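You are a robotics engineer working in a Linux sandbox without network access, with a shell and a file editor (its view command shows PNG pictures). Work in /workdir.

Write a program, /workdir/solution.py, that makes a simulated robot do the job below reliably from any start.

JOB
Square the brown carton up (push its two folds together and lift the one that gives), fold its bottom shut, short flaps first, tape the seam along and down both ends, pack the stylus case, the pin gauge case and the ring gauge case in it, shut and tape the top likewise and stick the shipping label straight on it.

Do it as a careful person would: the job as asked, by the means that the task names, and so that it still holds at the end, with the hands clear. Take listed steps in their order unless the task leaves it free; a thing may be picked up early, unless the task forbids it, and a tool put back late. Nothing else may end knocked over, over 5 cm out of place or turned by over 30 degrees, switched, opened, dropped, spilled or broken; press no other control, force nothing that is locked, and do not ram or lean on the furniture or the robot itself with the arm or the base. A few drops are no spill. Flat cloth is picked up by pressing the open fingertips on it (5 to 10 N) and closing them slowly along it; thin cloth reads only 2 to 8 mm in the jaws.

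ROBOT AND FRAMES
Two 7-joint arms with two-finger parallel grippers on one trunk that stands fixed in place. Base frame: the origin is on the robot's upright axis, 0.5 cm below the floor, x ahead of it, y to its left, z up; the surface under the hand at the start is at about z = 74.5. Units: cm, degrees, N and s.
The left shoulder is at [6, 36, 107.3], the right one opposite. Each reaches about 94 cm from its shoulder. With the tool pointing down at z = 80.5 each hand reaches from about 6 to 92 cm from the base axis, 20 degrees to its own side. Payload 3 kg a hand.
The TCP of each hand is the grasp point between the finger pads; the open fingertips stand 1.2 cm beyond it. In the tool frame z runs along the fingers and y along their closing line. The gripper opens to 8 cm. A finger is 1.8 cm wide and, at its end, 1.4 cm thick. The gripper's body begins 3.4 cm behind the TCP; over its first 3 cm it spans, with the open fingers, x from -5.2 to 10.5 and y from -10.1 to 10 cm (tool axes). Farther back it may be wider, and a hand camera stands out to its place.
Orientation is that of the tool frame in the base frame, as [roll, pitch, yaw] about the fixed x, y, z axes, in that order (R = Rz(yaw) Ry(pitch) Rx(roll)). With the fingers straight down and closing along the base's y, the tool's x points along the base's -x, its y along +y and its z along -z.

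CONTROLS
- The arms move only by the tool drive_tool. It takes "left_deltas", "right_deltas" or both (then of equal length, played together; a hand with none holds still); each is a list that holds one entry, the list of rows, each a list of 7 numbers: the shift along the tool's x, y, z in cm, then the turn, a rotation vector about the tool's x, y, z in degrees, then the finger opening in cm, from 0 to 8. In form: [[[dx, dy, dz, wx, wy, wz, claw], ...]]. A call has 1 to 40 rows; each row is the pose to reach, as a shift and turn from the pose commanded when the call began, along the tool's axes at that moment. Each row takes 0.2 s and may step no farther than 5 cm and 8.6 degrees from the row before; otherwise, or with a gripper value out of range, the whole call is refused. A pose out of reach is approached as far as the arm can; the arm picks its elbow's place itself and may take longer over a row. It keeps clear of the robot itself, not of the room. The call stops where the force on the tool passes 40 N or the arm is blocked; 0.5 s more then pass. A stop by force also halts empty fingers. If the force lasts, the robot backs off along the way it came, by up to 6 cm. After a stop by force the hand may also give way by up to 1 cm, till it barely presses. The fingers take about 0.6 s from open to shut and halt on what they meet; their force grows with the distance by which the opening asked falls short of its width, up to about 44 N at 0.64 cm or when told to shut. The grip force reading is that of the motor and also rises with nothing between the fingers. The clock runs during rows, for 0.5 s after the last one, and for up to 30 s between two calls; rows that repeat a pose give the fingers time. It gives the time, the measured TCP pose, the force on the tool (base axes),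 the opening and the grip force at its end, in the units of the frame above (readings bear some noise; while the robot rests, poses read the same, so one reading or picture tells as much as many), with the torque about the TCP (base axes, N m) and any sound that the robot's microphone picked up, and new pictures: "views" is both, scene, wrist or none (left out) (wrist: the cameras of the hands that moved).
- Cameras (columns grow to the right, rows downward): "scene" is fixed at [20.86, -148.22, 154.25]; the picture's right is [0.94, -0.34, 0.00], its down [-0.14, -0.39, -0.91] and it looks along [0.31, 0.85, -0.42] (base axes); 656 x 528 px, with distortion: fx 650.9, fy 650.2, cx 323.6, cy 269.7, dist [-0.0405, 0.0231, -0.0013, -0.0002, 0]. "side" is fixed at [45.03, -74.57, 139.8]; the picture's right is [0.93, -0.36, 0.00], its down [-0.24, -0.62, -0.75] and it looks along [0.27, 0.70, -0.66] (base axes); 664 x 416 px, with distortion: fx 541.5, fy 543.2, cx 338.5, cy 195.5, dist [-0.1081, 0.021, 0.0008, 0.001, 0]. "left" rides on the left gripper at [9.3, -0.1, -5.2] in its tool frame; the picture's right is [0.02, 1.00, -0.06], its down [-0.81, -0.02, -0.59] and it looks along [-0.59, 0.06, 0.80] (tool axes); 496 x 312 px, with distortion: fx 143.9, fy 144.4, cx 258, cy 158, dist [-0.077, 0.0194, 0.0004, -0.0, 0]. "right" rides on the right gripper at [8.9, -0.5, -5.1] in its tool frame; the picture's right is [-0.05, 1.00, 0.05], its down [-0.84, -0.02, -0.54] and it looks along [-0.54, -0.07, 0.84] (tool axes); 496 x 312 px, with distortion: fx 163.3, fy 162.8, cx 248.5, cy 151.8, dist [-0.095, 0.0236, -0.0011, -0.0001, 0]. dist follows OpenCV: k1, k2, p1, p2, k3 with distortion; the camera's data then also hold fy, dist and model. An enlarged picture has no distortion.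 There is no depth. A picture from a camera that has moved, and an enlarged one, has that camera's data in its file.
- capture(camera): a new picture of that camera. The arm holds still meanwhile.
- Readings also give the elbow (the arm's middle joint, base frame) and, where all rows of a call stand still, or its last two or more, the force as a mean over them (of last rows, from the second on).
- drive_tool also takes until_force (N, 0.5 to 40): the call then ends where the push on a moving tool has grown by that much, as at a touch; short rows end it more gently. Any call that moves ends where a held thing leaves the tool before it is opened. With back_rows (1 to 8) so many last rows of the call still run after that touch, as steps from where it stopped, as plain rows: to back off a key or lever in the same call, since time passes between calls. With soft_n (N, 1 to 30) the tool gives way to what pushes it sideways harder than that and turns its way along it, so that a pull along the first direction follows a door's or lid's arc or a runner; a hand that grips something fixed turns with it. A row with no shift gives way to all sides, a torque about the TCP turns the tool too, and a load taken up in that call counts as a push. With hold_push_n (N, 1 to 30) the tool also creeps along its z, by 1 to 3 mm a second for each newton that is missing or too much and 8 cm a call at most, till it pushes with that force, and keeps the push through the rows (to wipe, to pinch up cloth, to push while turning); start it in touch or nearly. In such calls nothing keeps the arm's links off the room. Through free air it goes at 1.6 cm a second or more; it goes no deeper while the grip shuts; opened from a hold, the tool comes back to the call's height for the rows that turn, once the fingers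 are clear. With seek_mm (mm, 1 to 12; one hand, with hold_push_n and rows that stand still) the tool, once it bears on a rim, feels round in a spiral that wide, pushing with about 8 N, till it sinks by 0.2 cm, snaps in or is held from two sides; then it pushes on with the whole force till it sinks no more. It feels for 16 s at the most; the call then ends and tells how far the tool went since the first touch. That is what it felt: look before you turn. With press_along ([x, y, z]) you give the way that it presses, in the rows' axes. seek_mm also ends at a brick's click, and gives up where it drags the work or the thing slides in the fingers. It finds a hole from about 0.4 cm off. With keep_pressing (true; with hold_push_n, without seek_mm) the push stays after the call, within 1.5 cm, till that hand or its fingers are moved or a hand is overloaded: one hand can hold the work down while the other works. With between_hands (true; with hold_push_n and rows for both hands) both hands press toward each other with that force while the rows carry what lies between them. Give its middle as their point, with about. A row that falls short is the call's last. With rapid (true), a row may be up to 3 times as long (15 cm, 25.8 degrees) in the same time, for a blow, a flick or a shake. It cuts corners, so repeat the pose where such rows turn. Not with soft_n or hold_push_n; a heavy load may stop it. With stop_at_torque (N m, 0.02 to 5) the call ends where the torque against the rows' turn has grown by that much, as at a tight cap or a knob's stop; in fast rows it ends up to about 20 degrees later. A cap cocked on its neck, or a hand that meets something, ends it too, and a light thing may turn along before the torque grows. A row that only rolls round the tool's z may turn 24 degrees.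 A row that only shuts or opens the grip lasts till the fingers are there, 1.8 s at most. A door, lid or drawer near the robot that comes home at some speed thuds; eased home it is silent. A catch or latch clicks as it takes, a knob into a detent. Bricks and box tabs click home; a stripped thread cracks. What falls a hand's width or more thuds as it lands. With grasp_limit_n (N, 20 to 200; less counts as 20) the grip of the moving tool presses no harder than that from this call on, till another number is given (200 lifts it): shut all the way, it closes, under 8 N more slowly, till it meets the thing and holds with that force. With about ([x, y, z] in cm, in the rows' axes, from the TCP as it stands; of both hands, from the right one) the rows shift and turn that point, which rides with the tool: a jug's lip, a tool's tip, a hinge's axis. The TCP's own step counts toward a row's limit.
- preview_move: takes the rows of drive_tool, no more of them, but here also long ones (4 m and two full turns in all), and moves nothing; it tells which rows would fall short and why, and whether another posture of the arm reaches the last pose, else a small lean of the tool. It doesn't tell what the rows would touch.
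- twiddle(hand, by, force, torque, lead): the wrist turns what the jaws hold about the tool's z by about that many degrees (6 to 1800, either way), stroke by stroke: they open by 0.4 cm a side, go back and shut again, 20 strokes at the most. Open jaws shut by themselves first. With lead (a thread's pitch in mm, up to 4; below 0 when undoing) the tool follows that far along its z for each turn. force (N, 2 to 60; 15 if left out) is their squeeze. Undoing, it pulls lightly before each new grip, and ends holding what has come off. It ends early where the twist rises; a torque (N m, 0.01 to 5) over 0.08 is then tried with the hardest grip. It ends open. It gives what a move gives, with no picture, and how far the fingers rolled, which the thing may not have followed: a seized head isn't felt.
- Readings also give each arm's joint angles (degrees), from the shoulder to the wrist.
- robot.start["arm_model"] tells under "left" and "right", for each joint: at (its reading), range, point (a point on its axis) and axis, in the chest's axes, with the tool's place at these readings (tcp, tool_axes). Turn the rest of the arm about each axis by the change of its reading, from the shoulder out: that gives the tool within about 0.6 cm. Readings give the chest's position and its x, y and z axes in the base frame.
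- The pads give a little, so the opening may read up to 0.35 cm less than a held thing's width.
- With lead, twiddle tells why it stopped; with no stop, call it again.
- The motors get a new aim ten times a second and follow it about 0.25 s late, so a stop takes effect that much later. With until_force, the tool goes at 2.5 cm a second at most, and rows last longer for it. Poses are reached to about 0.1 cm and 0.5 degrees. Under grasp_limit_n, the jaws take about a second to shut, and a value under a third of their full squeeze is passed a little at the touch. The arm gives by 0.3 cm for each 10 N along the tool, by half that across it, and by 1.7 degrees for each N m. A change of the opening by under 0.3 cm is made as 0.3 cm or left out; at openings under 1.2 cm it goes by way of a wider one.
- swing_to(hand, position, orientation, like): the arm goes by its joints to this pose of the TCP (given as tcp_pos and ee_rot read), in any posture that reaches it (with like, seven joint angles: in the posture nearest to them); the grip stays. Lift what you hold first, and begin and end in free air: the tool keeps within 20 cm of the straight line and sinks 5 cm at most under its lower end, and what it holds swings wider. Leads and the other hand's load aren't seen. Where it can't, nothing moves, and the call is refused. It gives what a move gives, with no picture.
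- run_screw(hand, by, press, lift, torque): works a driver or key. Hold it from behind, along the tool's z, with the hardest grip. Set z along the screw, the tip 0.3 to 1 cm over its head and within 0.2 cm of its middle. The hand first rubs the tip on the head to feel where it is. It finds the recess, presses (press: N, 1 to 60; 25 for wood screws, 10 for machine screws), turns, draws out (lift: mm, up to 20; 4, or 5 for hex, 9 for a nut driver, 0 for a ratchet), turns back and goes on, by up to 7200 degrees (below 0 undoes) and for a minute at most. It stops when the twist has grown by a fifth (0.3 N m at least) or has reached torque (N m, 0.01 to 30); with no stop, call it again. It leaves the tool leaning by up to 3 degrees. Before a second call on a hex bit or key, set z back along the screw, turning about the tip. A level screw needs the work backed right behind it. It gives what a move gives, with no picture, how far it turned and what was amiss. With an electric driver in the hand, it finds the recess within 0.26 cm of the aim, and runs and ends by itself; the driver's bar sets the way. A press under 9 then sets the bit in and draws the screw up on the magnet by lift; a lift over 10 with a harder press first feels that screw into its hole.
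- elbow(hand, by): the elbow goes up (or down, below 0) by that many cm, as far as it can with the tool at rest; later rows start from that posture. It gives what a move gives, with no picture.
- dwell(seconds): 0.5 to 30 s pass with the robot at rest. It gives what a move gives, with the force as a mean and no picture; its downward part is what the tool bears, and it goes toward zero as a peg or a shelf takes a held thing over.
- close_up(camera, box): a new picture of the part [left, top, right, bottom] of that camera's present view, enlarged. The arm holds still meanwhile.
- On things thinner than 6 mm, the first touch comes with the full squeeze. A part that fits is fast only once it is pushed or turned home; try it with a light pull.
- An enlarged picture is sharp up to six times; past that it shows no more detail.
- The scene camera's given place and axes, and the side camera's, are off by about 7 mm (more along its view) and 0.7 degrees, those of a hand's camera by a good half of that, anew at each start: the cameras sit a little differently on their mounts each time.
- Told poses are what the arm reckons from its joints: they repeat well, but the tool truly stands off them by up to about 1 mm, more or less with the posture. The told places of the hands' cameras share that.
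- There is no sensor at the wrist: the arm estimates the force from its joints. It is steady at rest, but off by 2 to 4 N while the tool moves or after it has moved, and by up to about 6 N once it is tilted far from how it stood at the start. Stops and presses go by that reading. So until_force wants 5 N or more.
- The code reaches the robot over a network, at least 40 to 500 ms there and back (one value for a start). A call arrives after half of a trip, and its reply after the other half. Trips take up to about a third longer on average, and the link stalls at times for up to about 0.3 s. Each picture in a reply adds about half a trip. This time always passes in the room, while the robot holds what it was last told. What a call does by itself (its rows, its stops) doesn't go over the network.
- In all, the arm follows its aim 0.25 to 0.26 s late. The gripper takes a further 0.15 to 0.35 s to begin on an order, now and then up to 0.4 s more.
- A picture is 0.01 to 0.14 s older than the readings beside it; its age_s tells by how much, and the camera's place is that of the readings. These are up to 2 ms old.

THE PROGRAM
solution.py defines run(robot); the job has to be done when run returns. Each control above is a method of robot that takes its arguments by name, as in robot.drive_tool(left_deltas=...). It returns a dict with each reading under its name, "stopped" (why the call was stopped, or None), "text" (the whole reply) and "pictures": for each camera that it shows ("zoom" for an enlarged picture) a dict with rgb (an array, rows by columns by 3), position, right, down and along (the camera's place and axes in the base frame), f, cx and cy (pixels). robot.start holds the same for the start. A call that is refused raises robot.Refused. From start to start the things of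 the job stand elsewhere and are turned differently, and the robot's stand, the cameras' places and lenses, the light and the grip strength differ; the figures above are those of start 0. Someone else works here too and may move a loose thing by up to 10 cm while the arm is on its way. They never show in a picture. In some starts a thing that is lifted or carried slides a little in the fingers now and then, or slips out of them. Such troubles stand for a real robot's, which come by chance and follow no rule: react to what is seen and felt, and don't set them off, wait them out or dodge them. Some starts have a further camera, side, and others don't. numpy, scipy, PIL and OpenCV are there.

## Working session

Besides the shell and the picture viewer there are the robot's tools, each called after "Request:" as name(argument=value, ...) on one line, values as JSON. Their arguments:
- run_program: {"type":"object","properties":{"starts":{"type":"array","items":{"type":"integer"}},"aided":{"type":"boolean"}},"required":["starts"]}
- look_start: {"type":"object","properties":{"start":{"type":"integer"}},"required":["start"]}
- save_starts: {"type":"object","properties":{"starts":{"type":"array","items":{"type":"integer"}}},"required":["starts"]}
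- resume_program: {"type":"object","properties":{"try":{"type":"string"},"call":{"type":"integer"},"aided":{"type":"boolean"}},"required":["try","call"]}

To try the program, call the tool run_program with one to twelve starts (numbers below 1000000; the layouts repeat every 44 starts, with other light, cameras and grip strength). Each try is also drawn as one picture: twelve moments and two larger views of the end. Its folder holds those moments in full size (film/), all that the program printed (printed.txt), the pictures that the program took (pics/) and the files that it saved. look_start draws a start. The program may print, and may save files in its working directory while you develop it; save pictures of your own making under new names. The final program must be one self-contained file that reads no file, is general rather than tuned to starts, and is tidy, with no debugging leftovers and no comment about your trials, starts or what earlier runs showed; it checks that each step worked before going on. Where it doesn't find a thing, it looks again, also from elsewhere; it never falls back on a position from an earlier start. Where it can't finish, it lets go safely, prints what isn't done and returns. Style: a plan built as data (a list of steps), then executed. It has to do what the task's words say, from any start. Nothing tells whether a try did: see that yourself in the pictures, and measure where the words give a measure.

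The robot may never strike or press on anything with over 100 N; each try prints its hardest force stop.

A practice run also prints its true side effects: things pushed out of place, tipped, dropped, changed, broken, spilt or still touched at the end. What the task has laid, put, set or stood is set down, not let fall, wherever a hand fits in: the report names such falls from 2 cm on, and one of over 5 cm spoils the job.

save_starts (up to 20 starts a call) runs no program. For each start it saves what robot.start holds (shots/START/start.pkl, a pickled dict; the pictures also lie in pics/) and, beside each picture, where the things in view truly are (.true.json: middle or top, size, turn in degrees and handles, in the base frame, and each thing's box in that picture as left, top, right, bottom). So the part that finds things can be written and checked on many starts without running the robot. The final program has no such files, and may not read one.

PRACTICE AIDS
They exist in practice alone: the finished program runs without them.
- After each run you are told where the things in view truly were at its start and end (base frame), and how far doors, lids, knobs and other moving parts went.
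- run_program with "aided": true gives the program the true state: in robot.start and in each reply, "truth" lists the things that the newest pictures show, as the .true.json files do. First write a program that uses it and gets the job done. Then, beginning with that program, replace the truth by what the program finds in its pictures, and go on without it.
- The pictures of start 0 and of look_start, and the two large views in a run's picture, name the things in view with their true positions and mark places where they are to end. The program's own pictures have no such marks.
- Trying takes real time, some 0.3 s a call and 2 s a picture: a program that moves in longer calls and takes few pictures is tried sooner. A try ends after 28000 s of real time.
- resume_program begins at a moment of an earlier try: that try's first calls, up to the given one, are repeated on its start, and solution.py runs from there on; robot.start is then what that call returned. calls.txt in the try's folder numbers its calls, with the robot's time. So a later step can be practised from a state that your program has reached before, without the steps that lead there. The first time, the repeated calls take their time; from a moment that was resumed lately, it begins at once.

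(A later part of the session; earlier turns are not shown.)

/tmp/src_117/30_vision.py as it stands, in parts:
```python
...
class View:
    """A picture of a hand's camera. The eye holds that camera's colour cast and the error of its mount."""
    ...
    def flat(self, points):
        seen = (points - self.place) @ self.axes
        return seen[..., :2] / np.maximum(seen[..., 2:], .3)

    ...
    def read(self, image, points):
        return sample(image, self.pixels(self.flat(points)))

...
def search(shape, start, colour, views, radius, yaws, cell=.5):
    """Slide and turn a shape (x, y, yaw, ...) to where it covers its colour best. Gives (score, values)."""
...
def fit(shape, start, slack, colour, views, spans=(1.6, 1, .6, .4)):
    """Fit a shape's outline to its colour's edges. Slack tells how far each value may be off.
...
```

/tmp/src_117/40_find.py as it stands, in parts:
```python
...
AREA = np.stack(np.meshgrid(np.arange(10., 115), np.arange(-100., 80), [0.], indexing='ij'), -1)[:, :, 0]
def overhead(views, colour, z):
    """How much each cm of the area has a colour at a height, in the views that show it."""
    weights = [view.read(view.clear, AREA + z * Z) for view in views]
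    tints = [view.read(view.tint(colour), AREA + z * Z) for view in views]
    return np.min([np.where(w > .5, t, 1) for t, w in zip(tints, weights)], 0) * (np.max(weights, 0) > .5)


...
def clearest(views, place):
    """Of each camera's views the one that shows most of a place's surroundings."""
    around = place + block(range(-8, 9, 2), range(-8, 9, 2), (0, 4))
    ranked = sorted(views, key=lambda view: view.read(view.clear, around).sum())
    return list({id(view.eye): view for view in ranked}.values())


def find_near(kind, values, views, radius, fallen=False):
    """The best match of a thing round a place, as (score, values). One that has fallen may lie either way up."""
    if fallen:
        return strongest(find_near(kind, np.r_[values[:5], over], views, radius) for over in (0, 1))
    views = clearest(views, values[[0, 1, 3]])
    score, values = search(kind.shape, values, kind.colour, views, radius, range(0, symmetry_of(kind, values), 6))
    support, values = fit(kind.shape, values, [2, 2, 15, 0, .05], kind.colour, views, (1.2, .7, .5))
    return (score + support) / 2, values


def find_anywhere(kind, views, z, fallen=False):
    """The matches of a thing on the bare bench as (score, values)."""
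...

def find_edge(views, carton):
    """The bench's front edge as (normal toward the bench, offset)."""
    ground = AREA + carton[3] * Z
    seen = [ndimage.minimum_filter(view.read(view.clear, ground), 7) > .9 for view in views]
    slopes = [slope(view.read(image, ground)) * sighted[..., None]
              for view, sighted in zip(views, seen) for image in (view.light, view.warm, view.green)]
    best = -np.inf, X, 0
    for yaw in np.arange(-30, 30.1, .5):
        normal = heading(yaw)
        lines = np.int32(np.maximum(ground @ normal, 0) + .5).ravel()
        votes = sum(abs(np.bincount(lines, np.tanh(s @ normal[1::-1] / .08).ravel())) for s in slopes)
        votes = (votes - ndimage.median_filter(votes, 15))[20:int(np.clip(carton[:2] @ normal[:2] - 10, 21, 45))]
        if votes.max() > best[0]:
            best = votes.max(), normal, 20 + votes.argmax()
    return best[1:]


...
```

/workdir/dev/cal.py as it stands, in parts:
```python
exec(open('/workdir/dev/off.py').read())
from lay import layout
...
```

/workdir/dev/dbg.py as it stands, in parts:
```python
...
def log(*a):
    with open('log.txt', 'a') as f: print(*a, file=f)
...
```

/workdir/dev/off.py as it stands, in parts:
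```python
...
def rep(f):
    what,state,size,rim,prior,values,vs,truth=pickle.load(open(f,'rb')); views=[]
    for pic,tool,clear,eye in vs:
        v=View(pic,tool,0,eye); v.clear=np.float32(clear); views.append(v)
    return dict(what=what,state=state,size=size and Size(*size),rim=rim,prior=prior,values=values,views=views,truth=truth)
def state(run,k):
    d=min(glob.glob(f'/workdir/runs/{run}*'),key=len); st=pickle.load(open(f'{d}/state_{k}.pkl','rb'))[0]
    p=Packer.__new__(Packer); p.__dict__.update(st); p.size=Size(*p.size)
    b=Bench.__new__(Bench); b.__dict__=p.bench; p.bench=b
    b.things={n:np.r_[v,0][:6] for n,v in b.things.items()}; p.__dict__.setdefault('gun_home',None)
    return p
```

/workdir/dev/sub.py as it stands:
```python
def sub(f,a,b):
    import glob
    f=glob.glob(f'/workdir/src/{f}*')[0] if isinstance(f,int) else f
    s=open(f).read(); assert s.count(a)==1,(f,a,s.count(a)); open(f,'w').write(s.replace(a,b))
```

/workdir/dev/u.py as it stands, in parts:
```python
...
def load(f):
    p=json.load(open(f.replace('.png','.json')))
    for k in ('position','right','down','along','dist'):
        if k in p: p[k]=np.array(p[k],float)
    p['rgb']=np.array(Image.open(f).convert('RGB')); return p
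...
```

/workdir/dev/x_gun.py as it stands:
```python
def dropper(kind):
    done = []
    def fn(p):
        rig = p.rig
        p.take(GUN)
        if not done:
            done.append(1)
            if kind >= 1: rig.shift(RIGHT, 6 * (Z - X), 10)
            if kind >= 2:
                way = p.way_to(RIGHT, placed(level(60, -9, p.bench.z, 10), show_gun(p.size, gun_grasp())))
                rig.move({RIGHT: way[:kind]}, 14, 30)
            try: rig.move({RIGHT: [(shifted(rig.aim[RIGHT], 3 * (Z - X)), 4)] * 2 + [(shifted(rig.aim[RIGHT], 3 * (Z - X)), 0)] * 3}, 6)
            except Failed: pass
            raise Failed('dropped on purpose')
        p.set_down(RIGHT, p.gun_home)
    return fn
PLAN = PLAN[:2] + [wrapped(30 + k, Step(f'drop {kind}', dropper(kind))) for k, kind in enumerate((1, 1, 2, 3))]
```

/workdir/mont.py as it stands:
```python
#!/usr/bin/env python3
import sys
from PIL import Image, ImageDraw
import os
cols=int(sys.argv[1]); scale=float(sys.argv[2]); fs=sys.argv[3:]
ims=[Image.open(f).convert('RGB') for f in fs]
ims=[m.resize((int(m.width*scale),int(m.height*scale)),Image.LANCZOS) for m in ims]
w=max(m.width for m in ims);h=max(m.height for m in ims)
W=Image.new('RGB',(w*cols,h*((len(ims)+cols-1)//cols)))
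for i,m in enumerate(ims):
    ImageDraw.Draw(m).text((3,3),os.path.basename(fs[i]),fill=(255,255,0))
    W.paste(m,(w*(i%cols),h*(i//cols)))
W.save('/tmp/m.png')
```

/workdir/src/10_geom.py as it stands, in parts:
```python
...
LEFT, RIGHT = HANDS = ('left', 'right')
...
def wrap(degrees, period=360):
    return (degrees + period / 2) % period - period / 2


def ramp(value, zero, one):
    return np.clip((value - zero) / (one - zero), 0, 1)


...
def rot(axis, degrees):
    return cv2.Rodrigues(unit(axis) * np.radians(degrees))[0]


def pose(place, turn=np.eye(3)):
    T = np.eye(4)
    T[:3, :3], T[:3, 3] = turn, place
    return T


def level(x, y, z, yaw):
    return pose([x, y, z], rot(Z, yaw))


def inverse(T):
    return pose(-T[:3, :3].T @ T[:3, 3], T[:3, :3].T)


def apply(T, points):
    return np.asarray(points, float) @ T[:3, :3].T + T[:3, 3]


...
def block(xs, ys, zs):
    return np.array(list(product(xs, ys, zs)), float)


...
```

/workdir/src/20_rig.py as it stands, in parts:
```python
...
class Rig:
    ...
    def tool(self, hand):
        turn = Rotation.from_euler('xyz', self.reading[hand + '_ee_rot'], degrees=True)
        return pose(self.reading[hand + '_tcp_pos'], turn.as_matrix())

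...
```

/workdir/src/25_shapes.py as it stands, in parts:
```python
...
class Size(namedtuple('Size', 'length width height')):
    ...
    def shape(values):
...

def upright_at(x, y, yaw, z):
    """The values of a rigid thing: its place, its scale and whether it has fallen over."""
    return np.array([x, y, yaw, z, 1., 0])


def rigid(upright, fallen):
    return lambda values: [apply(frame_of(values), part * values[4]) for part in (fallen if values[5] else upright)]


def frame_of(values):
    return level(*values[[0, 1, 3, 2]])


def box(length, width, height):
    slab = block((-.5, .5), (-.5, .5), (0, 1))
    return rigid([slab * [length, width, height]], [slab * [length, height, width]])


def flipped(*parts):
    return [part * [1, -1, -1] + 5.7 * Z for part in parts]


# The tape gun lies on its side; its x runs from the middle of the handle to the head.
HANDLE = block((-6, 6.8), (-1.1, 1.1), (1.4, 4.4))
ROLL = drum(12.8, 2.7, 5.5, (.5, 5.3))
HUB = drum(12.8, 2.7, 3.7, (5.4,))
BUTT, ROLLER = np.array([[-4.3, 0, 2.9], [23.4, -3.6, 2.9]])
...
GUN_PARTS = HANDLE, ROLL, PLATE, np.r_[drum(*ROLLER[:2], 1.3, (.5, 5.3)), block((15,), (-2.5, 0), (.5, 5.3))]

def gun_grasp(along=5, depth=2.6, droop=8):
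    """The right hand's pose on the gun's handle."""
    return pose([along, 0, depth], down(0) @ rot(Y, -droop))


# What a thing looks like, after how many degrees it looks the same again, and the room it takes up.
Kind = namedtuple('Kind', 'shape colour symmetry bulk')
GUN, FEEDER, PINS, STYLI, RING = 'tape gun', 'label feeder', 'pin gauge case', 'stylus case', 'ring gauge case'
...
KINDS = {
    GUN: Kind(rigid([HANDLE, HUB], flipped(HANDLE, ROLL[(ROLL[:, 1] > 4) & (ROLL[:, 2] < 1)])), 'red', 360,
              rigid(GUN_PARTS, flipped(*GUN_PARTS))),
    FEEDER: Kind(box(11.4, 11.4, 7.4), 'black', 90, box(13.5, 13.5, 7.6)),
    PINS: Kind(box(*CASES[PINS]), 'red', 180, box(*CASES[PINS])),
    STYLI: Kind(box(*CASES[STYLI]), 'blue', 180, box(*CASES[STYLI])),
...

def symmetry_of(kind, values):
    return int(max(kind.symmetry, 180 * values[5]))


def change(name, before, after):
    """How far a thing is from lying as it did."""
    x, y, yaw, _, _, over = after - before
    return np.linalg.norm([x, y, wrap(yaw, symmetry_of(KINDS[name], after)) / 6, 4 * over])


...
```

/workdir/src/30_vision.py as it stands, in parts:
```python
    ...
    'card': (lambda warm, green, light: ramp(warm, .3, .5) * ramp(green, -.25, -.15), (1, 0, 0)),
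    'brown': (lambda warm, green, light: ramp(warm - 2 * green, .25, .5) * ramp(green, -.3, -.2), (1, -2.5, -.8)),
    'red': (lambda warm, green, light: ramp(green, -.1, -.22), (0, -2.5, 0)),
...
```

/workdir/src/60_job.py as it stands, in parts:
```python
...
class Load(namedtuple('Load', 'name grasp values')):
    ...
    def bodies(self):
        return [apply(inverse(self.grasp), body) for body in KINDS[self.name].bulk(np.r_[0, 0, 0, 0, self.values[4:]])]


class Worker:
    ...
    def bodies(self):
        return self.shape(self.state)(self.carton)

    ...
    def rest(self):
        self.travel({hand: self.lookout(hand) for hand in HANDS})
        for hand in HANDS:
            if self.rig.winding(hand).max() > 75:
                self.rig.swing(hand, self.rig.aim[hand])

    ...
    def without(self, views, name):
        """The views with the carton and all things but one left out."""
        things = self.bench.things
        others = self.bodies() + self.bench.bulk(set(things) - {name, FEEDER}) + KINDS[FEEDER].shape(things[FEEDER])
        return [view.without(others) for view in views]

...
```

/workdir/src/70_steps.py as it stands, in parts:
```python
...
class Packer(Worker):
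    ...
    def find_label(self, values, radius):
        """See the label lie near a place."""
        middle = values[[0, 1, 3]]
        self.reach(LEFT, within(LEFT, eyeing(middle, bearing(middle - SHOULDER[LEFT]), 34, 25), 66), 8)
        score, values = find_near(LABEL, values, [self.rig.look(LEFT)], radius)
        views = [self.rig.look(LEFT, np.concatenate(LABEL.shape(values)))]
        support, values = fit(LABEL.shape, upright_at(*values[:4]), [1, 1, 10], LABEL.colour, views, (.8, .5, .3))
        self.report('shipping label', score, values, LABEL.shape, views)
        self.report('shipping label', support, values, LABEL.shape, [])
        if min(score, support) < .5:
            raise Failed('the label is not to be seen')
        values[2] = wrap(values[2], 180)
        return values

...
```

```bash
cd /workdir && for d in runs/118_*; do echo "## $d"; awk '/^== 30/{on=1} on' $d/log.txt | grep -E '^==|^!!|tape gun.*true' | awk '!(/tape gun/ && (++n%2))' | cut -c1-125 | sed 's/ 7[345]\.[0-9]* / /'; done
```

```text
## runs/118_start13
== 30 drop 1 (call 42)
   tape gun 0.84 59.91 -42.95 346.43 1.01 0.00 | true [69.3, -43.4, 76.3] -14.0 
!! Failed('dropped on purpose') ['fn:2184']
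== 30 drop 1 (call 60)
   tape gun 0.86 51.22 -43.33 343.46 1.01 0.00 | true [60.6, -44.2, 76.3] -17.0 
== 31 drop 1 (call 72)
   tape gun 0.86 59.93 -43.07 346.43 1.01 0.00 | true [69.3, -43.5, 76.3] -13.0 
!! Failed('dropped on purpose') ['fn:2184']
== 31 drop 1 (call 89)
   tape gun 0.86 53.28 -49.10 -3.71 1.01 0.00 | true [62.6, -47.8, 76.3] -4.0 
== 32 drop 2 (call 101)
   tape gun 0.86 59.87 -43.06 346.71 1.01 0.00 | true [69.3, -43.4, 76.3] -13.0 
!! Failed('dropped on purpose') ['fn:2184']
== 32 drop 2 (call 119)
   tape gun 0.88 47.95 -41.95 -21.99 1.01 0.00 | true [57.2, -43.7, 76.3] -22.0 
== 33 drop 3 (call 131)
   tape gun 0.86 59.98 -42.97 345.91 1.01 0.00 | true [69.4, -43.5, 76.3] -14.0 
!! Failed('dropped on purpose') ['fn:2184']
== 33 drop 3 (call 149)
   tape gun 0.04 56.16 -28.81 -19.26 1.01 0.00 | true [67.1, -17.6, 79.5] -67.0 
   tape gun 0.00 56.16 -13.95 253.48 1.01 0.00 | true [67.1, -17.6, 79.5] -67.0 
!! OutOfReach('a pose is out of reach') ['fn:2175', 'take:1422', 'free_up:1484', 'reach:1283']
== 33 drop 3 (call 182)
!! OutOfReach('a pose is out of reach') ['fn:2175', 'take:1422', 'free_up:1484', 'reach:1283']
== 33 drop 3 (call 193)
!! OutOfReach('a pose is out of reach') ['fn:2175', 'take:1422', 'free_up:1484', 'reach:1283']
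== 33 drop 3 (call 204)
!! OutOfReach('a pose is out of reach') ['fn:2175', 'take:1422', 'free_up:1484', 'reach:1283']
== 33 drop 3 (call 215)
!! OutOfReach('a pose is out of reach') ['fn:2175', 'take:1422', 'free_up:1484', 'reach:1283']
== end (call 226)
## runs/118_start14
== 30 drop 1 (call 44)
   tape gun 0.90 71.73 -40.51 32.72 1.00 0.00 | true [78.4, -34.0, 77.5] 33.0 
!! Failed('dropped on purpose') ['fn:2184']
== 30 drop 1 (call 62)
   tape gun 0.83 60.70 -34.64 359.08 1.01 0.00 | true [70.0, -33.0, 77.5] 0.0 
== 31 drop 1 (call 74)
   tape gun 0.93 71.90 -40.53 32.77 1.00 0.00 | true [78.6, -34.0, 77.5] 33.0 
!! Failed('dropped on purpose') ['fn:2184']
== 31 drop 1 (call 92)
   tape gun 0.86 69.96 -45.49 40.99 1.00 0.00 | true [75.5, -38.2, 77.5] 41.0 
== 32 drop 2 (call 104)
   tape gun 0.90 71.81 -40.71 33.00 1.00 0.00 | true [78.4, -34.2, 77.5] 33.0 
!! Failed('dropped on purpose') ['fn:2184']
== 32 drop 2 (call 122)
   tape gun 0.94 56.90 -36.97 15.86 1.01 0.00 | true [65.1, -32.6, 77.5] 16.0 
== 33 drop 3 (call 134)
   tape gun 0.90 71.90 -40.61 33.09 1.01 0.00 | true [78.5, -34.1, 77.5] 33.0 
!! Failed('dropped on purpose') ['fn:2184']
== 33 drop 3 (call 152)
   tape gun 0.00 61.48 -29.23 41.72 1.01 0.00 | true [46.7, -21.8, 77.5] -81.0 
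   tape gun 0.00 62.48 -38.73 311.72 1.01 0.00 | true [46.7, -21.8, 77.5] -81.0 
   tape gun 0.78 43.50 -12.89 279.26 1.02 0.00 | true [46.7, -21.8, 77.5] -81.0 
== end (call 177)
## runs/118_start15
== 30 drop 1 (call 48)
   tape gun 0.84 89.74 -46.57 327.17 0.99 0.00 | true [98.2, -50.2, 76.8] -33.0 
   tape gun 0.69 -45.13 327.31 73.79 1.00 0.00 | true [84.5, -48.7, 76.8] -33.0 
!! Failed('dropped on purpose') ['fn:2184']
== 30 drop 1 (call 75)
   tape gun 0.71 64.92 -49.25 -11.45 0.92 0.00 | true [74.7, -49.4, 76.8] -10.0 
   tape gun 0.68 66.04 -49.54 168.34 0.96 1.00 | true [74.7, -49.4, 76.8] -10.0 
== 31 drop 1 (call 88)
   tape gun 0.69 76.38 -45.42 327.34 1.00 0.00 | true [85.0, -49.0, 76.8] -33.0 
!! Failed('dropped on purpose') ['fn:2184']
== 31 drop 1 (call 105)
   tape gun 0.63 69.33 -46.54 -27.79 1.00 0.00 | true [78.1, -49.3, 76.8] -27.0 
   tape gun 0.63 69.26 -46.71 -27.14 1.00 0.00 | true [78.1, -49.3, 76.8] -27.0 
== 32 drop 2 (call 120)
   tape gun 0.69 -45.04 327.43 73.79 1.00 0.00 | true [84.3, -48.6, 76.8] -33.0 
!! Failed('dropped on purpose') ['fn:2184']
== 32 drop 2 (call 138)
   tape gun 0.07 66.52 -34.79 221.52 1.01 0.00 | true [64.1, -49.3, 78.4] -35.0 
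   tape gun 0.25 69.42 -52.37 131.67 0.98 0.00 | true [64.1, -49.3, 78.4] -35.0 
   tape gun 0.42 57.22 -44.04 326.91 0.99 1.00 | true [64.1, -49.3, 78.4] -35.0 
   tape gun 0.30 56.92 -44.09 144.71 1.00 1.00 | true [64.1, -49.3, 78.4] -35.0 
   tape gun 0.56 57.00 -44.35 321.29 0.99 1.00 | true [64.1, -49.3, 78.4] -35.0 
   tape gun 0.47 56.66 -44.17 320.75 0.94 1.00 | true [64.1, -49.3, 78.4] -35.0 
   tape gun 0.18 57.54 -44.25 152.84 0.92 1.00 | true [64.1, -49.3, 78.4] -35.0 
   tape gun 0.47 56.95 -43.73 326.32 0.93 1.00 | true [64.1, -49.3, 78.4] -35.0 
   tape gun 0.24 57.24 -44.77 146.97 0.93 1.00 | true [64.1, -49.3, 78.4] -35.0 
== 32 drop 2 (call 218)
   tape gun 0.50 56.66 -44.34 326.43 0.93 1.00 | true [64.1, -49.3, 78.4] -35.0 
   tape gun 0.44 56.92 -43.73 328.06 0.91 1.00 | true [64.1, -49.3, 78.4] -35.0 
   tape gun 0.50 56.65 -44.36 325.97 0.93 1.00 | true [64.1, -49.3, 78.4] -35.0 
   tape gun 0.51 56.66 -44.35 326.08 0.93 1.00 | true [64.1, -49.3, 78.4] -35.0 
   tape gun 0.46 56.98 -43.79 328.47 0.92 1.00 | true [64.1, -49.3, 78.4] -35.0 
   tape gun 0.51 56.62 -44.35 325.95 0.93 1.00 | true [64.1, -49.3, 78.4] -35.0 
   tape gun 0.50 56.62 -44.35 326.16 0.93 1.00 | true [64.1, -49.3, 78.4] -35.0 
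   tape gun 0.50 56.60 -44.32 326.11 0.92 1.00 | true [64.1, -49.3, 78.4] -35.0 
!! Failed('the tape gun could not be picked up') ['fn:2175', 'take:1441']
== 32 drop 2 (call 297)
   tape gun 0.44 57.04 -43.70 329.66 0.93 1.00 | true [64.1, -49.3, 78.4] -35.0 
   tape gun 0.54 57.29 -44.37 324.99 1.03 1.00 | true [64.1, -49.3, 78.4] -35.0 
   tape gun 0.33 58.16 -45.18 506.70 1.05 1.00 | true [64.1, -49.3, 78.4] -35.0 
   tape gun 0.29 57.96 -44.87 144.42 1.03 1.00 | true [64.1, -49.3, 78.4] -35.0 
   tape gun 0.48 56.67 -44.19 320.51 0.94 1.00 | true [64.1, -49.3, 78.4] -35.0 
   tape gun 0.27 57.27 -44.70 140.52 0.93 1.00 | true [64.1, -49.3, 78.4] -35.0 
   tape gun 0.45 56.56 -44.38 325.98 0.94 1.00 | true [64.1, -49.3, 78.4] -35.0 
   tape gun 0.47 56.97 -43.79 326.54 0.93 1.00 | true [64.1, -49.3, 78.4] -35.0 
== 32 drop 2 (call 370)
   tape gun 0.49 56.64 -44.36 326.00 0.92 1.00 | true [64.1, -49.3, 78.4] -35.0 
   tape gun 0.49 56.61 -44.36 326.05 0.92 1.00 | true [64.1, -49.3, 78.4] -35.0 
   tape gun 0.51 56.63 -44.36 326.00 0.93 1.00 | true [64.1, -49.3, 78.4] -35.0 
   tape gun 0.50 56.61 -44.36 326.18 0.93 1.00 | true [64.1, -49.3, 78.4] -35.0 
   tape gun 0.50 56.62 -44.35 326.10 0.93 1.00 | true [64.1, -49.3, 78.4] -35.0 
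   tape gun 0.44 57.00 -43.81 328.41 0.92 1.00 | true [64.1, -49.3, 78.4] -35.0 
   tape gun 0.61 57.14 -44.45 324.80 1.02 1.00 | true [64.1, -49.3, 78.4] -35.0 
   tape gun 0.53 58.00 -45.22 504.47 1.04 1.00 | true [64.1, -49.3, 78.4] -35.0 
!! Failed('the tape gun could not be picked up') ['fn:2175', 'take:1441']
== 32 drop 2 (call 443)
   tape gun 0.32 58.10 -45.00 144.30 1.04 1.00 | true [64.1, -49.3, 78.4] -35.0 
   tape gun 0.47 56.78 -44.29 320.67 0.94 1.00 | true [64.1, -49.3, 78.4] -35.0 
   tape gun 0.23 57.31 -44.86 146.47 0.93 1.00 | true [64.1, -49.3, 78.4] -35.0 
   tape gun 0.25 57.43 -44.70 140.52 0.94 1.00 | true [64.1, -49.3, 78.4] -35.0 
   tape gun 0.44 56.78 -44.31 320.61 0.94 1.00 | true [64.1, -49.3, 78.4] -35.0 
   tape gun 0.45 57.08 -43.77 329.62 0.93 1.00 | true [64.1, -49.3, 78.4] -35.0 
   tape gun 0.44 57.15 -43.75 329.87 0.93 1.00 | true [64.1, -49.3, 78.4] -35.0 
   tape gun 0.47 56.80 -44.29 320.75 0.94 1.00 | true [64.1, -49.3, 78.4] -35.0 
== end (call 522)
## runs/118_start9
== 30 drop 1 (call 44)
   tape gun 0.78 70.61 -48.40 351.38 1.02 0.00 | true [80.2, -48.0, 76.5] -9.0 
!! Failed('dropped on purpose') ['fn:2184']
== 30 drop 1 (call 62)
   tape gun 0.71 64.76 -39.94 683.47 1.03 0.00 | true [73.0, -44.1, 77.1] -35.0 
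   tape gun 0.86 54.17 -45.33 350.82 1.02 0.00 | true [63.6, -45.0, 76.5] -9.0 
== 31 drop 1 (call 87)
   tape gun 0.77 70.44 -48.31 351.10 1.02 0.00 | true [80.0, -48.0, 76.5] -9.0 
!! Failed('dropped on purpose') ['fn:2184']
== 31 drop 1 (call 104)
   tape gun 0.75 62.99 -51.50 351.68 1.01 0.00 | true [72.3, -51.1, 76.5] -8.0 
   tape gun 0.81 62.79 -51.67 -7.46 1.02 0.00 | true [72.3, -51.1, 76.5] -8.0 
== 32 drop 2 (call 119)
   tape gun 0.81 70.59 -48.40 351.48 1.02 0.00 | true [80.2, -48.0, 76.5] -9.0 
!! Failed('dropped on purpose') ['fn:2184']
== 32 drop 2 (call 137)
   tape gun 0.83 60.25 -43.99 -2.97 1.02 0.00 | true [69.5, -42.6, 76.6] -3.0 
== 33 drop 3 (call 149)
   tape gun 0.76 70.48 -48.41 351.58 1.02 0.00 | true [80.1, -48.0, 76.5] -8.0 
!! Failed('dropped on purpose') ['fn:2184']
== 33 drop 3 (call 167)
   tape gun 0.56 59.84 5.20 349.01 0.97 0.00 | true [68.7, 1.7, 76.5] -12.0 
   tape gun 0.46 60.73 5.04 528.89 0.99 1.00 | true [68.7, 1.7, 76.5] -12.0 
   tape gun 0.57 59.86 5.19 349.06 0.97 0.00 | true [68.7, 1.7, 76.5] -12.0 
   tape gun 0.43 60.73 5.04 528.98 0.99 1.00 | true [68.7, 1.7, 76.5] -12.0 
   tape gun 0.60 59.79 5.22 349.29 0.96 0.00 | true [68.7, 1.7, 76.5] -12.0 
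   tape gun 0.56 59.85 5.21 349.12 0.97 0.00 | true [68.7, 1.7, 76.5] -12.0 
   tape gun 0.79 59.66 5.30 350.66 0.94 1.00 | true [68.7, 1.7, 76.5] -12.0 
   tape gun 0.78 59.72 5.30 350.89 0.95 1.00 | true [68.7, 1.7, 76.5] -12.0 
== 33 drop 3 (call 271)
!! Failed('the tape gun could not be picked up') ['fn:2175', 'take:1441']
== 33 drop 3 (call 446)
== 33 drop 3 (call 537)
!! Failed('the tape gun could not be picked up') ['fn:2175', 'take:1441']
== 33 drop 3 (call 706)
== end (call 890)
```

```bash
cd /workdir; ls runs/118_start13 | grep -E '^(rep|fit)_1[5-8]' | tr '\n' ' '; echo; ls runs/118_start15 | grep -E '^fit_1[4-8]' | tr '\n' ' '; echo; ls runs/118_start9 | grep -E '^fit_(1[7-9]|2[0-2])' | tr '\n' ' '; ls runs/118_start13/pics | tail -42 | head -24 | tr '\n' ' '
```

```text
fit_152_tape.jpg fit_153_tape.jpg fit_160_tape.jpg fit_161_tape.jpg fit_162_tape.jpg fit_163_tape.jpg fit_164_tape.jpg fit_165_tape.jpg fit_166_tape.jpg fit_167_tape.jpg fit_168_tape.jpg fit_169_tape.jpg fit_170_tape.jpg fit_171_tape.jpg fit_181_carton.jpg fit_182_carton.jpg rep_152_tape.pkl rep_153_tape.pkl rep_161_tape.pkl rep_163_tape.pkl rep_165_tape.pkl rep_167_tape.pkl rep_169_tape.pkl rep_171_tape.pkl rep_182_carton.pkl 
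fit_141_tape.jpg fit_142_tape.jpg fit_151_tape.jpg fit_160_tape.jpg fit_169_tape.jpg fit_178_tape.jpg fit_187_tape.jpg 
fit_170_tape.jpg fit_171_tape.jpg fit_178_tape.jpg fit_179_tape.jpg fit_180_tape.jpg fit_181_tape.jpg fit_184_tape.jpg fit_193_tape.jpg fit_194_tape.jpg fit_203_tape.jpg fit_204_tape.jpg fit_206_tape.jpg fit_207_tape.jpg fit_210_tape.jpg fit_224_tape.jpg fit_225_tape.jpg 194_zoom.json 194_zoom.png 195_zoom.json 195_zoom.png 196_zoom.json 196_zoom.png 197_zoom.json 197_zoom.png 198_zoom.json 198_zoom.png 199_zoom.json 199_zoom.png 205_zoom.json 205_zoom.png 211_left.json 211_left.png 212_right.json 212_right.png 217_zoom.json 217_zoom.png 223_left.json 223_left.png 224_right.json 224_right.png 
```

```bash
cd /workdir && ./mont.py 3 0.8 runs/118_start13/pics/15[5-9]_right.png runs/118_start13/pics/172_zoom.png runs/118_start15/pics/140_right.png runs/118_start15/fit_151_tape.jpg runs/118_start9/fit_184_tape.jpg 2>&1 | tail -1 || true; ls runs/118_start13/pics | grep -E '^1[5-8].*png' | tr '\n' ' '
```

```text
FileNotFoundError: [Errno 2] No such file or directory: 'runs/118_start13/pics/172_zoom.png'
158_right.png 159_zoom.png 170_zoom.png 175_left.png 176_right.png 179_right.png 180_zoom.png 181_zoom.png 183_left.png 184_right.png 186_left.png 187_right.png 188_zoom.png 189_zoom.png 
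```

View /tmp/m.png

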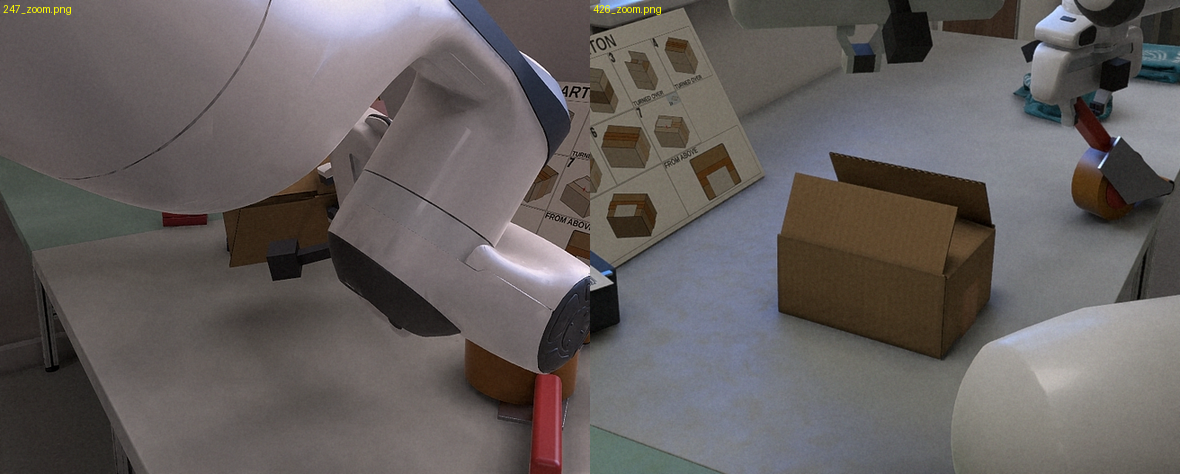

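```bash
cd /workdir && ./mont.py 3 0.8 runs/118_start13/pics/176_right.png runs/118_start13/pics/189_zoom.png runs/118_start13/pics/205_zoom.png runs/118_start15/fit_142_tape.jpg runs/118_start15/fit_151_tape.jpg runs/118_start9/fit_184_tape.jpg 2>&1 | tail -1
```

```text
(no output)
```

View /tmp/m.png

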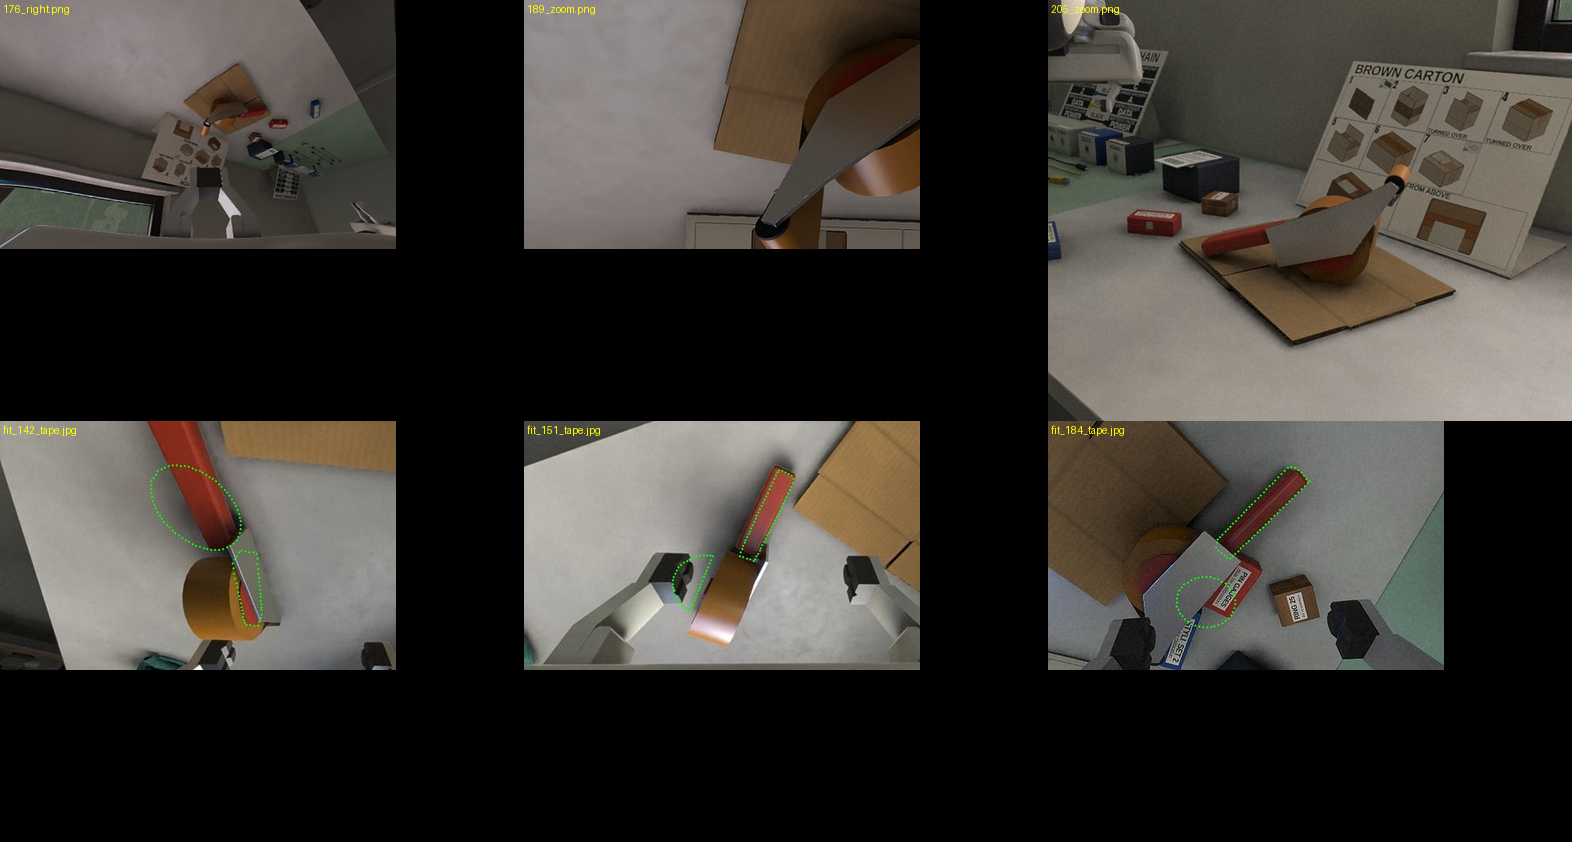

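```bash
cd /workdir && python3 - <<'E'
import re,glob
for d in sorted(glob.glob('runs/*'),key=lambda d:int(d[5:8])):
    if d.startswith('runs/118'): continue
    try: L=open(d+'/log.txt').read().split('\n')
    except: continue
    step=''
    for i,l in enumerate(L):
        if l.startswith('=='): step=l[3:32]
        if 'left the tool' in l and l.startswith('#'):
            print(d[5:],step,'|',re.sub(r' e=\S+| F=\[[^\]]*\]| q=\[[^\]]*\]| \w\w=-?\d+','',l)[:100].split('(')[0])
E
```

```text
067_start2 6 x (call 108) | #114 t=263.5 r:[ 73.4 -55 87.6] g=0.0 stopped in row 9 
105_start23 8 turn the carton over (call  | #223 t=506.9 l:[57.6 3.7 83.2] g=2.9 r:[ 57.2 -24.3 83.3] g=3.0  stopped in row 3 
108_start21 5 fold the long bottom flaps  | #123 t=226.1 l:[ 69.3 20.4 103.9] g=0.5 heard: thud | stopped in row 9 
108_start7 2 square the carton up (call  | #52 t=57.6 l:[60.6 -6.7 81.6] g=0.0 stopped in row 4 
110_start2 11 pack the stylus case (call | #227 t=570.1 l:[38.3 48.8 91.4] g=0.0 heard: thud | stopped in row 5 
110_start21 8 put the tape gun back (call | #226 t=532.0 r:[ 56.8 -36 115.7] g=0.0 l:[ 46.7 18.2 106.8] g=0.0  heard: thud | stopped in row 13 
110_start7 2 clear room for the work (ca | #60 t=73.1 l:[60.5 -6.5 81.8] g=0.0 stopped in row 4 
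112_start21 8 put the tape gun back (call | #226 t=531.8 r:[ 56.8 -36 115.8] g=0.0 l:[ 46.7 18.3 106.8] g=0.0  @51.9,1.7,90.5,1 heard: thud | st
112_start21 8 put the tape gun back (call | #346 t=769.4 r:[ 49 -71.8 89.5] g=1.1  stopped in row 25 
117_start3 9 turn the carton over (call  | #204 t=489.4 l:[61.5 4 93 ] g=3.0 r:[ 61.1 -20.9 93.1] g=3.0  stopped in row 7 
117_start5 2 clear room for the work (ca | #52 t=77.2 l:[57.2 12.2 82.1] g=3.0  stopped in row 4 
117_start9 17 tape the top (call 339) | #348 t=843.0 r:[ 67.6 -49.1 90.1] g=1.2  heard: thud | stopped in row 6 
117_start9 17 tape the top (call 380) | #382 t=919.5 r:[ 60.4 -32.8 116.4] g=0.0  heard: thud | stopped in row 25 
117_start9 17 tape the top (call 388) | #401 t=951.6 r:[ 63.4 -30.6 110.6] g=0.0  heard: thud | stopped in row 22 
```

```bash
cd /workdir && python3 - <<'E'
exec(open('dev/sub.py').read())
s=open('src/25_shapes.py').read()
a=s.index("def upright_at("); b=s.index("# The tape gun lies on its side")
s=s[:a]+'''def upright_at(x, y, yaw, z):
    """The values of a rigid thing: its place, its scale and the number of the face that it rests on."""
    return np.array([x, y, yaw, z, 1., 0])


def rigid(*faces):
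    return lambda values: [apply(frame_of(values), part * values[4]) for part in faces[int(values[5])]]


def frame_of(values):
    return level(*values[[0, 1, 3, 2]])


def box(length, width, height):
    slab = block((-.5, .5), (-.5, .5), (0, 1))
    return rigid([slab * [length, width, height]], [slab * [length, height, width]])


'''+s[b:]
s=s.replace('''

def gun_grasp(along=5''','''UPRIGHT, OVERTURNED, ROLL_UP, ROLL_DOWN = range(4)
GUN_RESTS = [pose(height * Z, rot(Y, -pitch) @ rot(X, roll)) @ pose(-BUTT[2] * Z)
             for roll, pitch, height in ((0, 0, 2.9), (180, 0, 2.8), (90, 7, 1.8), (-90, 22, 3.2))]


def gun(*parts):
    """The gun's shape, of some of its parts for each face that it may rest on."""
    return rigid(*([apply(rest, part) for part in some] for rest, some in zip(GUN_RESTS, parts)))


def gun_grasp(along=5''')
s=s.replace("""    GUN: Kind(rigid([HANDLE, HUB], flipped(HANDLE, ROLL[(ROLL[:, 1] > 4) & (ROLL[:, 2] < 1)])), 'red', 360,
              rigid(GUN_PARTS, flipped(*GUN_PARTS))),""","""    GUN: Kind(gun(*([HANDLE, roll] for roll in (ROLL, ROLL[ROLL[:, 1] > 4], ROLL, ROLL))), 'orange', 360, gun(*[GUN_PARTS] * 4), 4),""")
s=s.replace("""looks the same again, and the room it takes up.
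Kind = namedtuple('Kind', 'shape colour symmetry bulk')""","""looks the same again, the room it takes up and on how many
# faces it may come to rest.
Kind = namedtuple('Kind', 'shape colour symmetry bulk faces', defaults=[2])""")
open('src/25_shapes.py','w').write(s)
sub(30,"    'brown': (lambda","    'orange': (lambda warm, green, light: ramp(warm - green, .45, .8), (1, -1, 0)),\n    'brown': (lambda")
E
cat >> dev/off.py <<'E'
def views_of(d,numbers,opening=0):
    """Views from a run's pics by the numbers in their file names."""
    st=pickle.load(open(d+'/state_2.pkl','rb')); eyes=st[3]; out=[]
    if d not in MOUNTS:
        MOUNTS[d]={}
        vs=pickle.load(open(sorted(glob.glob(d+'/rep_*_carton.pkl'))[0],'rb'))[6]
        for h,(p,T,_,_) in ((RIGHT,vs[0]),(LEFT,vs[-1])): MOUNTS[d][h]=inverse(pose(p['position'],np.column_stack([p[k] for k in ('right','down','along')])))@T
    for n in numbers:
        f,=glob.glob(f'{d}/pics/{n:03d}_*.png'); p=json.load(open(f[:-3]+'json')); p={k:np.array(v) if isinstance(v,list) else v for k,v in p.items()}
        p['rgb']=np.array(Image.open(f).convert('RGB')); C=pose(p['position'],np.column_stack([p[k] for k in ('right','down','along')]))
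        h=f.split('_')[-1][:-4]; h=h if h in HANDS else RIGHT
        out.append(View(p,C@MOUNTS[d][h],opening,eyes[h]))
    return out
MOUNTS={}
E
cat > dev/g2.py <<'E'
exec(open('/workdir/dev/off.py').read())
from multiprocessing import Pool
def job(d):
    p=state(d[14:],2); ns=[int(f.split('/')[-1][:3]) for f in sorted(glob.glob(d+'/pics/*_[lr]*t.png'))]; ns=[n for n in ns if n>15][:4]
    vs=[v.without(p.bodies()) for v in views_of(d,ns)]
    m=sorted(find_anywhere(KINDS[GUN],vs,p.bench.z),key=lambda m:-m[0]); k=p.bench.things[GUN]
    s=f"{d[14:]} "+' '.join(f"{a:.2f}@{change(GUN,k,v):.1f}" for a,v in m[:4])
    for f in sorted(glob.glob(d+'/rep_*_tape.pkl'))[:4]:
        r=rep(f)
        if r['views'][0].picture.get('dist') is None and len(r['views'])==1:
            a,v=fit(KINDS[GUN].shape,r['values']+[.4,.3,2,0,0,0],[1,1,10,0,.05],'orange',r['views'],(1,.6,.4,.3)); e=v-r['values']; e[:2]=(rot(Z,-v[2])@np.r_[e[:2],0])[:2]; s+=f' | {a:.2f} {e[[0,1,2,4]]}'
    return s
print('\n'.join(Pool(4).map(job,sorted(glob.glob('/workdir/runs/11[78]_*')))))
E
OMP_NUM_THREADS=1 python3 dev/g2.py 2>&1 | tail -16 | cut -c1-170
```

```text
  File "<string>", line 37, in state
FileNotFoundError: [Errno 2] No such file or directory: '/workdir/runs/118_start13/state_2.pkl'
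"""

The above exception was the direct cause of the following exception:

Traceback (most recent call last):
  File "/workdir/dev/g2.py", line 13, in <module>
    print('\n'.join(Pool(4).map(job,sorted(glob.glob('/workdir/runs/11[78]_*')))))
                    ~~~~~~~~~~~^^^^^^^^^^^^^^^^^^^^^^^^^^^^^^^^^^^^^^^^^^^^^^^^^
FileNotFoundError: [Errno 2] No such file or directory: '/workdir/runs/118_start13/state_2.pkl'
```

```bash
cd /workdir && for d in runs/118_*; do cp $d/state_30.pkl $d/state_2.pkl; done; nproc; OMP_NUM_THREADS=1 python3 dev/g2.py 2>&1 | tail -14 | sed 's/  */ /g; s/0\./\./g' | cut -c1-150
```

```text
2
117_start1 .36@.9 .36@.9 .30@1.0 .19@34.0 | .70 [ .25 .01 .05 -.01] | .67 [ .19 . -.09 -. ]
117_start10 .49@.4 .48@.4 .28@31.0 .26@31.6 | .54 [ .2 .01 -.11 -.01] | .56 [ .3 .02 .22 -.01]
117_start11 .50@1.0 .47@.9 .33@32.8 .22@64.5 | .65 [ .24 .01 .13 -.01] | .74 [ .1 -. .06 -. ]
117_start12 .43@1.1 .41@1.0 .39@1.3 .23@32.0 | .65 [ .25 -. .23 -.01] | .65 [ .28 . .28 -.01]
117_start3 .48@1.1 .46@1.1 .46@1.1 .25@31.4 | .79 [ .08 -.02 .22 -. ]
117_start4 .41@1.2 .40@1.2 .27@1.7 .25@33.3 | .70 [.15 . .4 .01]
117_start5 .43@.7 .43@.6 .39@.6 .16@67.0 | .69 [ .22 .02 .13 -. ] | .72 [ .24 -. .18 -. ]
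117_start6 .41@1.0 .39@1.0 .28@34.5 .15@68.7 | .73 [ .3 -.03 .41 . ] | .76 [.14 . .19 .01]
117_start8 .47@.3 .47@.3 .46@.3 .16@36.7 | .66 [ .32 .02 .03 -.01] | .68 [ .28 .02 .09 -.01]
117_start9 .46@.3 .42@.3 .16@51.8 .15@59.8 | .63 [ .29 .02 .16 -.01] | .65 [ .18 .01 .06 -. ]
118_start13 .41@.1 .41@.1 .31@33.1 .18@54.2 | .79 [ .09 .01 .05 -. ] | .66 [ .16 .02 .08 -.01] | .78 [ .06 .01 -.18 -. ]
118_start14 .44@.3 .43@.4 .21@33.7 .16@83.1 | .74 [ .18 -.01 .62 -. ] | .73 [ .04 .01 .12 -. ] | .76 [ .13 -. .34 . ]
118_start15 .55@.4 .53@.4 .48@.4 .13@34.9 | .75 [.12 .01 .08 .01] | .59 [ .1 .01 -.02 -. ] | .64 [.05 .02 .47 .01]
118_start9 .47@.4 .42@.4 .17@51.9 .13@52.9 | .63 [ .25 .01 -.04 -. ] | .44 [ .08 -.02 .41 -.01] | .69 [ .17 .01 .13 -. ]
```

```bash
cd /workdir && python3 - <<'E'
exec(open('dev/sub.py').read())
s=open('src/25_shapes.py').read()
a=s.index("# What a thing looks like"); b=s.index("def symmetry_of")
s=s[:a]+'''# A thing's shape, its colour for each face that it may rest on, after how many degrees it looks the same again, and
# the room that it takes up.
Kind = namedtuple('Kind', 'shape colours symmetry bulk')
GUN, FEEDER, PINS, STYLI, RING = 'tape gun', 'label feeder', 'pin gauge case', 'stylus case', 'ring gauge case'
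CASES = {STYLI: (10.8, 3.2, 2.55), PINS: (8.4, 4.5, 2.95), RING: (5.3, 5.3, 3.15)}
KINDS = {
    GUN: Kind(gun(*([HANDLE, part] for part in (HUB, ROLL[ROLL[:, 1] > 4], ROLL, ROLL))), ['red'] + ['orange'] * 3, 360,
              gun(*[GUN_PARTS] * 4)),
    FEEDER: Kind(box(11.4, 11.4, 7.4), ['black'], 90, box(13.5, 13.5, 7.6)),
    PINS: Kind(box(*CASES[PINS]), ['red'] * 2, 180, box(*CASES[PINS])),
    STYLI: Kind(box(*CASES[STYLI]), ['blue'] * 2, 180, box(*CASES[STYLI])),
    RING: Kind(box(*CASES[RING]), ['brown'] * 2, 90, box(*CASES[RING])),
}
FEEDER_TOP = 7.55
LABEL = Kind(box(11.4, 7.6, .02), ['white'], 180, None)


'''+s[b:]
s=s.replace("x, y, yaw, _, _, over = after - before","x, y, yaw, _, _, face = after - before").replace("/ 6, 4 * over])","/ 6, 4 * bool(face)])")
open('src/25_shapes.py','w').write(s)
s=open('src/40_find.py').read()
a=s.index("def find_near("); b=s.index("def find_edge")
s=s[:a]+'''def find_near(kind, values, views, radius):
    """The best match of a thing round a place, as (score, values)."""
    views, colour = clearest(views, values[[0, 1, 3]]), kind.colours[int(values[5])]
    score, values = search(kind.shape, values, colour, views, radius, range(0, symmetry_of(kind, values), 6))
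    support, values = fit(kind.shape, values, [2, 2, 15, 0, .05], colour, views, (1.2, .7, .5))
    return (score + support) / 2, values


def find_fallen(kind, values, views, radius):
    """The best match round a place for each face that a thing may rest on."""
    return [find_near(kind, np.r_[values[:5], face], views, radius) for face in range(len(kind.colours))]


def find_anywhere(kind, views, z, fallen=False):
    """The matches of a thing on the bare bench as (score, values)."""
    seen = np.max([view.read(view.clear, AREA + z * Z) for view in views], 0)
    bare = ndimage.gaussian_filter(overhead(views, 'bench', z), 8) / (ndimage.gaussian_filter(seen, 8) + .05)
    blobs = sum(ndimage.gaussian_filter(overhead([view], kind.colours[0], z + 2), 2) for view in views) * ramp(bare, 0, .4)
    peaks = blobs * (blobs == ndimage.maximum_filter(blobs, 9))
    size = max(np.abs(np.concatenate(kind.shape(upright_at(0, 0, 0, 0)))).max(), 4)
    matches = []
    for k in np.argsort(-peaks, None)[:6]:
        near = kind, upright_at(*AREA.reshape(-1, 3)[k], z), views, size
        matches += [(score * ramp(bare.flat[k], -.1, .45), values)
                    for score, values in (find_fallen(*near) if fallen else [find_near(*near)])]
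    return matches


'''+s[b:]
open('src/40_find.py','w').write(s)
sub(70,"[1, 1, 10], LABEL.colour, views","[1, 1, 10], 'white', views")
E
cat > dev/g3.py <<'E'
exec(open('/workdir/dev/off.py').read())
def show(m): return ' | '.join(f"{a:.2f} {v[0]:.0f},{v[1]:.0f},{wrap(v[2]):.0f} f{v[5]:.0f}" for a,v in sorted(m,key=lambda m:-m[0])[:5])
for run,first,true in (('118_start15',150,(56.5,-44,-35)),('118_start13',160,(62,-9,-67)),('118_start9',180,(59.7,5.3,-10)),('117_start9',395,(62.8,-57.2,5))):
    d='/workdir/runs/'+run; p=state(run,2); fs=[f.split('/')[-1] for f in sorted(glob.glob(d+'/pics/*_[lr]*t.png'))]; fs=[f for f in fs if int(f[:3])>=first][:9]
    vs=views_of(d,[int(f[:3]) for f in fs]); over=[v for v in vs if abs(v.tool[2,3]-119)<.5][:4]; print(run,true)
    if len(over)==4: print('  over',show(find_anywhere(KINDS[GUN],over,p.bench.z,True)))
    for f,v in zip(fs,vs):
        if v.tool[2,3]<108: print('  ',f,show(find_fallen(KINDS[GUN],upright_at(true[0]+4,true[1]-3,0,p.bench.z),views_of(d,[int(f[:3])],8),16)))
E
OMP_NUM_THREADS=1 python3 dev/g3.py 2>&1 | tail -22 | sed 's/0\./\./g' | cut -c1-150
```

```text
118_start15 (56.5, -44, -35)
  over .57 57,-44,-36 f2 | .56 57,-44,-36 f3 | .51 57,-44,-36 f2 | .50 57,-44,-36 f3 | .32 58,-46,146 f1
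   166_right.png .60 57,-44,-35 f2 | .46 59,-45,-38 f0 | .40 56,-43,-26 f1 | .36 57,-44,-40 f3
   177_right.png .65 57,-44,-36 f2 | .65 57,-44,-35 f3 | .36 57,-44,145 f0 | .32 57,-43,-12 f1
118_start13 (62, -9, -67)
  over .35 64,-9,-68 f3 | .29 64,-9,-60 f1 | .28 62,-4,112 f1 | .28 65,-10,120 f0 | .28 62,-5,-69 f3
   179_right.png .40 64,-7,119 f1 | .37 61,-4,-102 f3 | .37 64,3,-104 f2 | .30 63,-8,85 f0
118_start9 (59.7, 5.3, -10)
  over .35 59,5,-15 f0 | .34 60,5,-8 f1 | .26 68,5,-180 f0 | .23 71,11,-153 f0 | .22 69,8,176 f2
   199_right.png .63 60,5,-10 f1 | .40 60,4,-24 f0 | .38 59,4,-47 f3 | .26 74,-1,-116 f2
   214_right.png .64 60,5,-11 f1 | .44 59,5,-12 f0 | .31 71,-2,163 f2 | .20 51,5,2 f3
117_start9 (62.8, -57.2, 5)
   412_right.png .28 75,-64,168 f1 | .23 75,-61,132 f0 | .21 74,-63,150 f2 | .17 75,-63,145 f3
   415_right.png .39 62,-57,6 f0 | .30 63,-57,-175 f1 | .25 74,-58,-175 f2 | .19 75,-56,-166 f3
   442_right.png .85 75,-49,106 f0 | .42 75,-50,106 f1 | .31 76,-52,114 f3 | .29 73,-49,122 f2
   446_right.png .73 75,-49,105 f0 | .38 73,-52,95 f3 | .32 74,-53,89 f2 | .31 74,-48,123 f1
```

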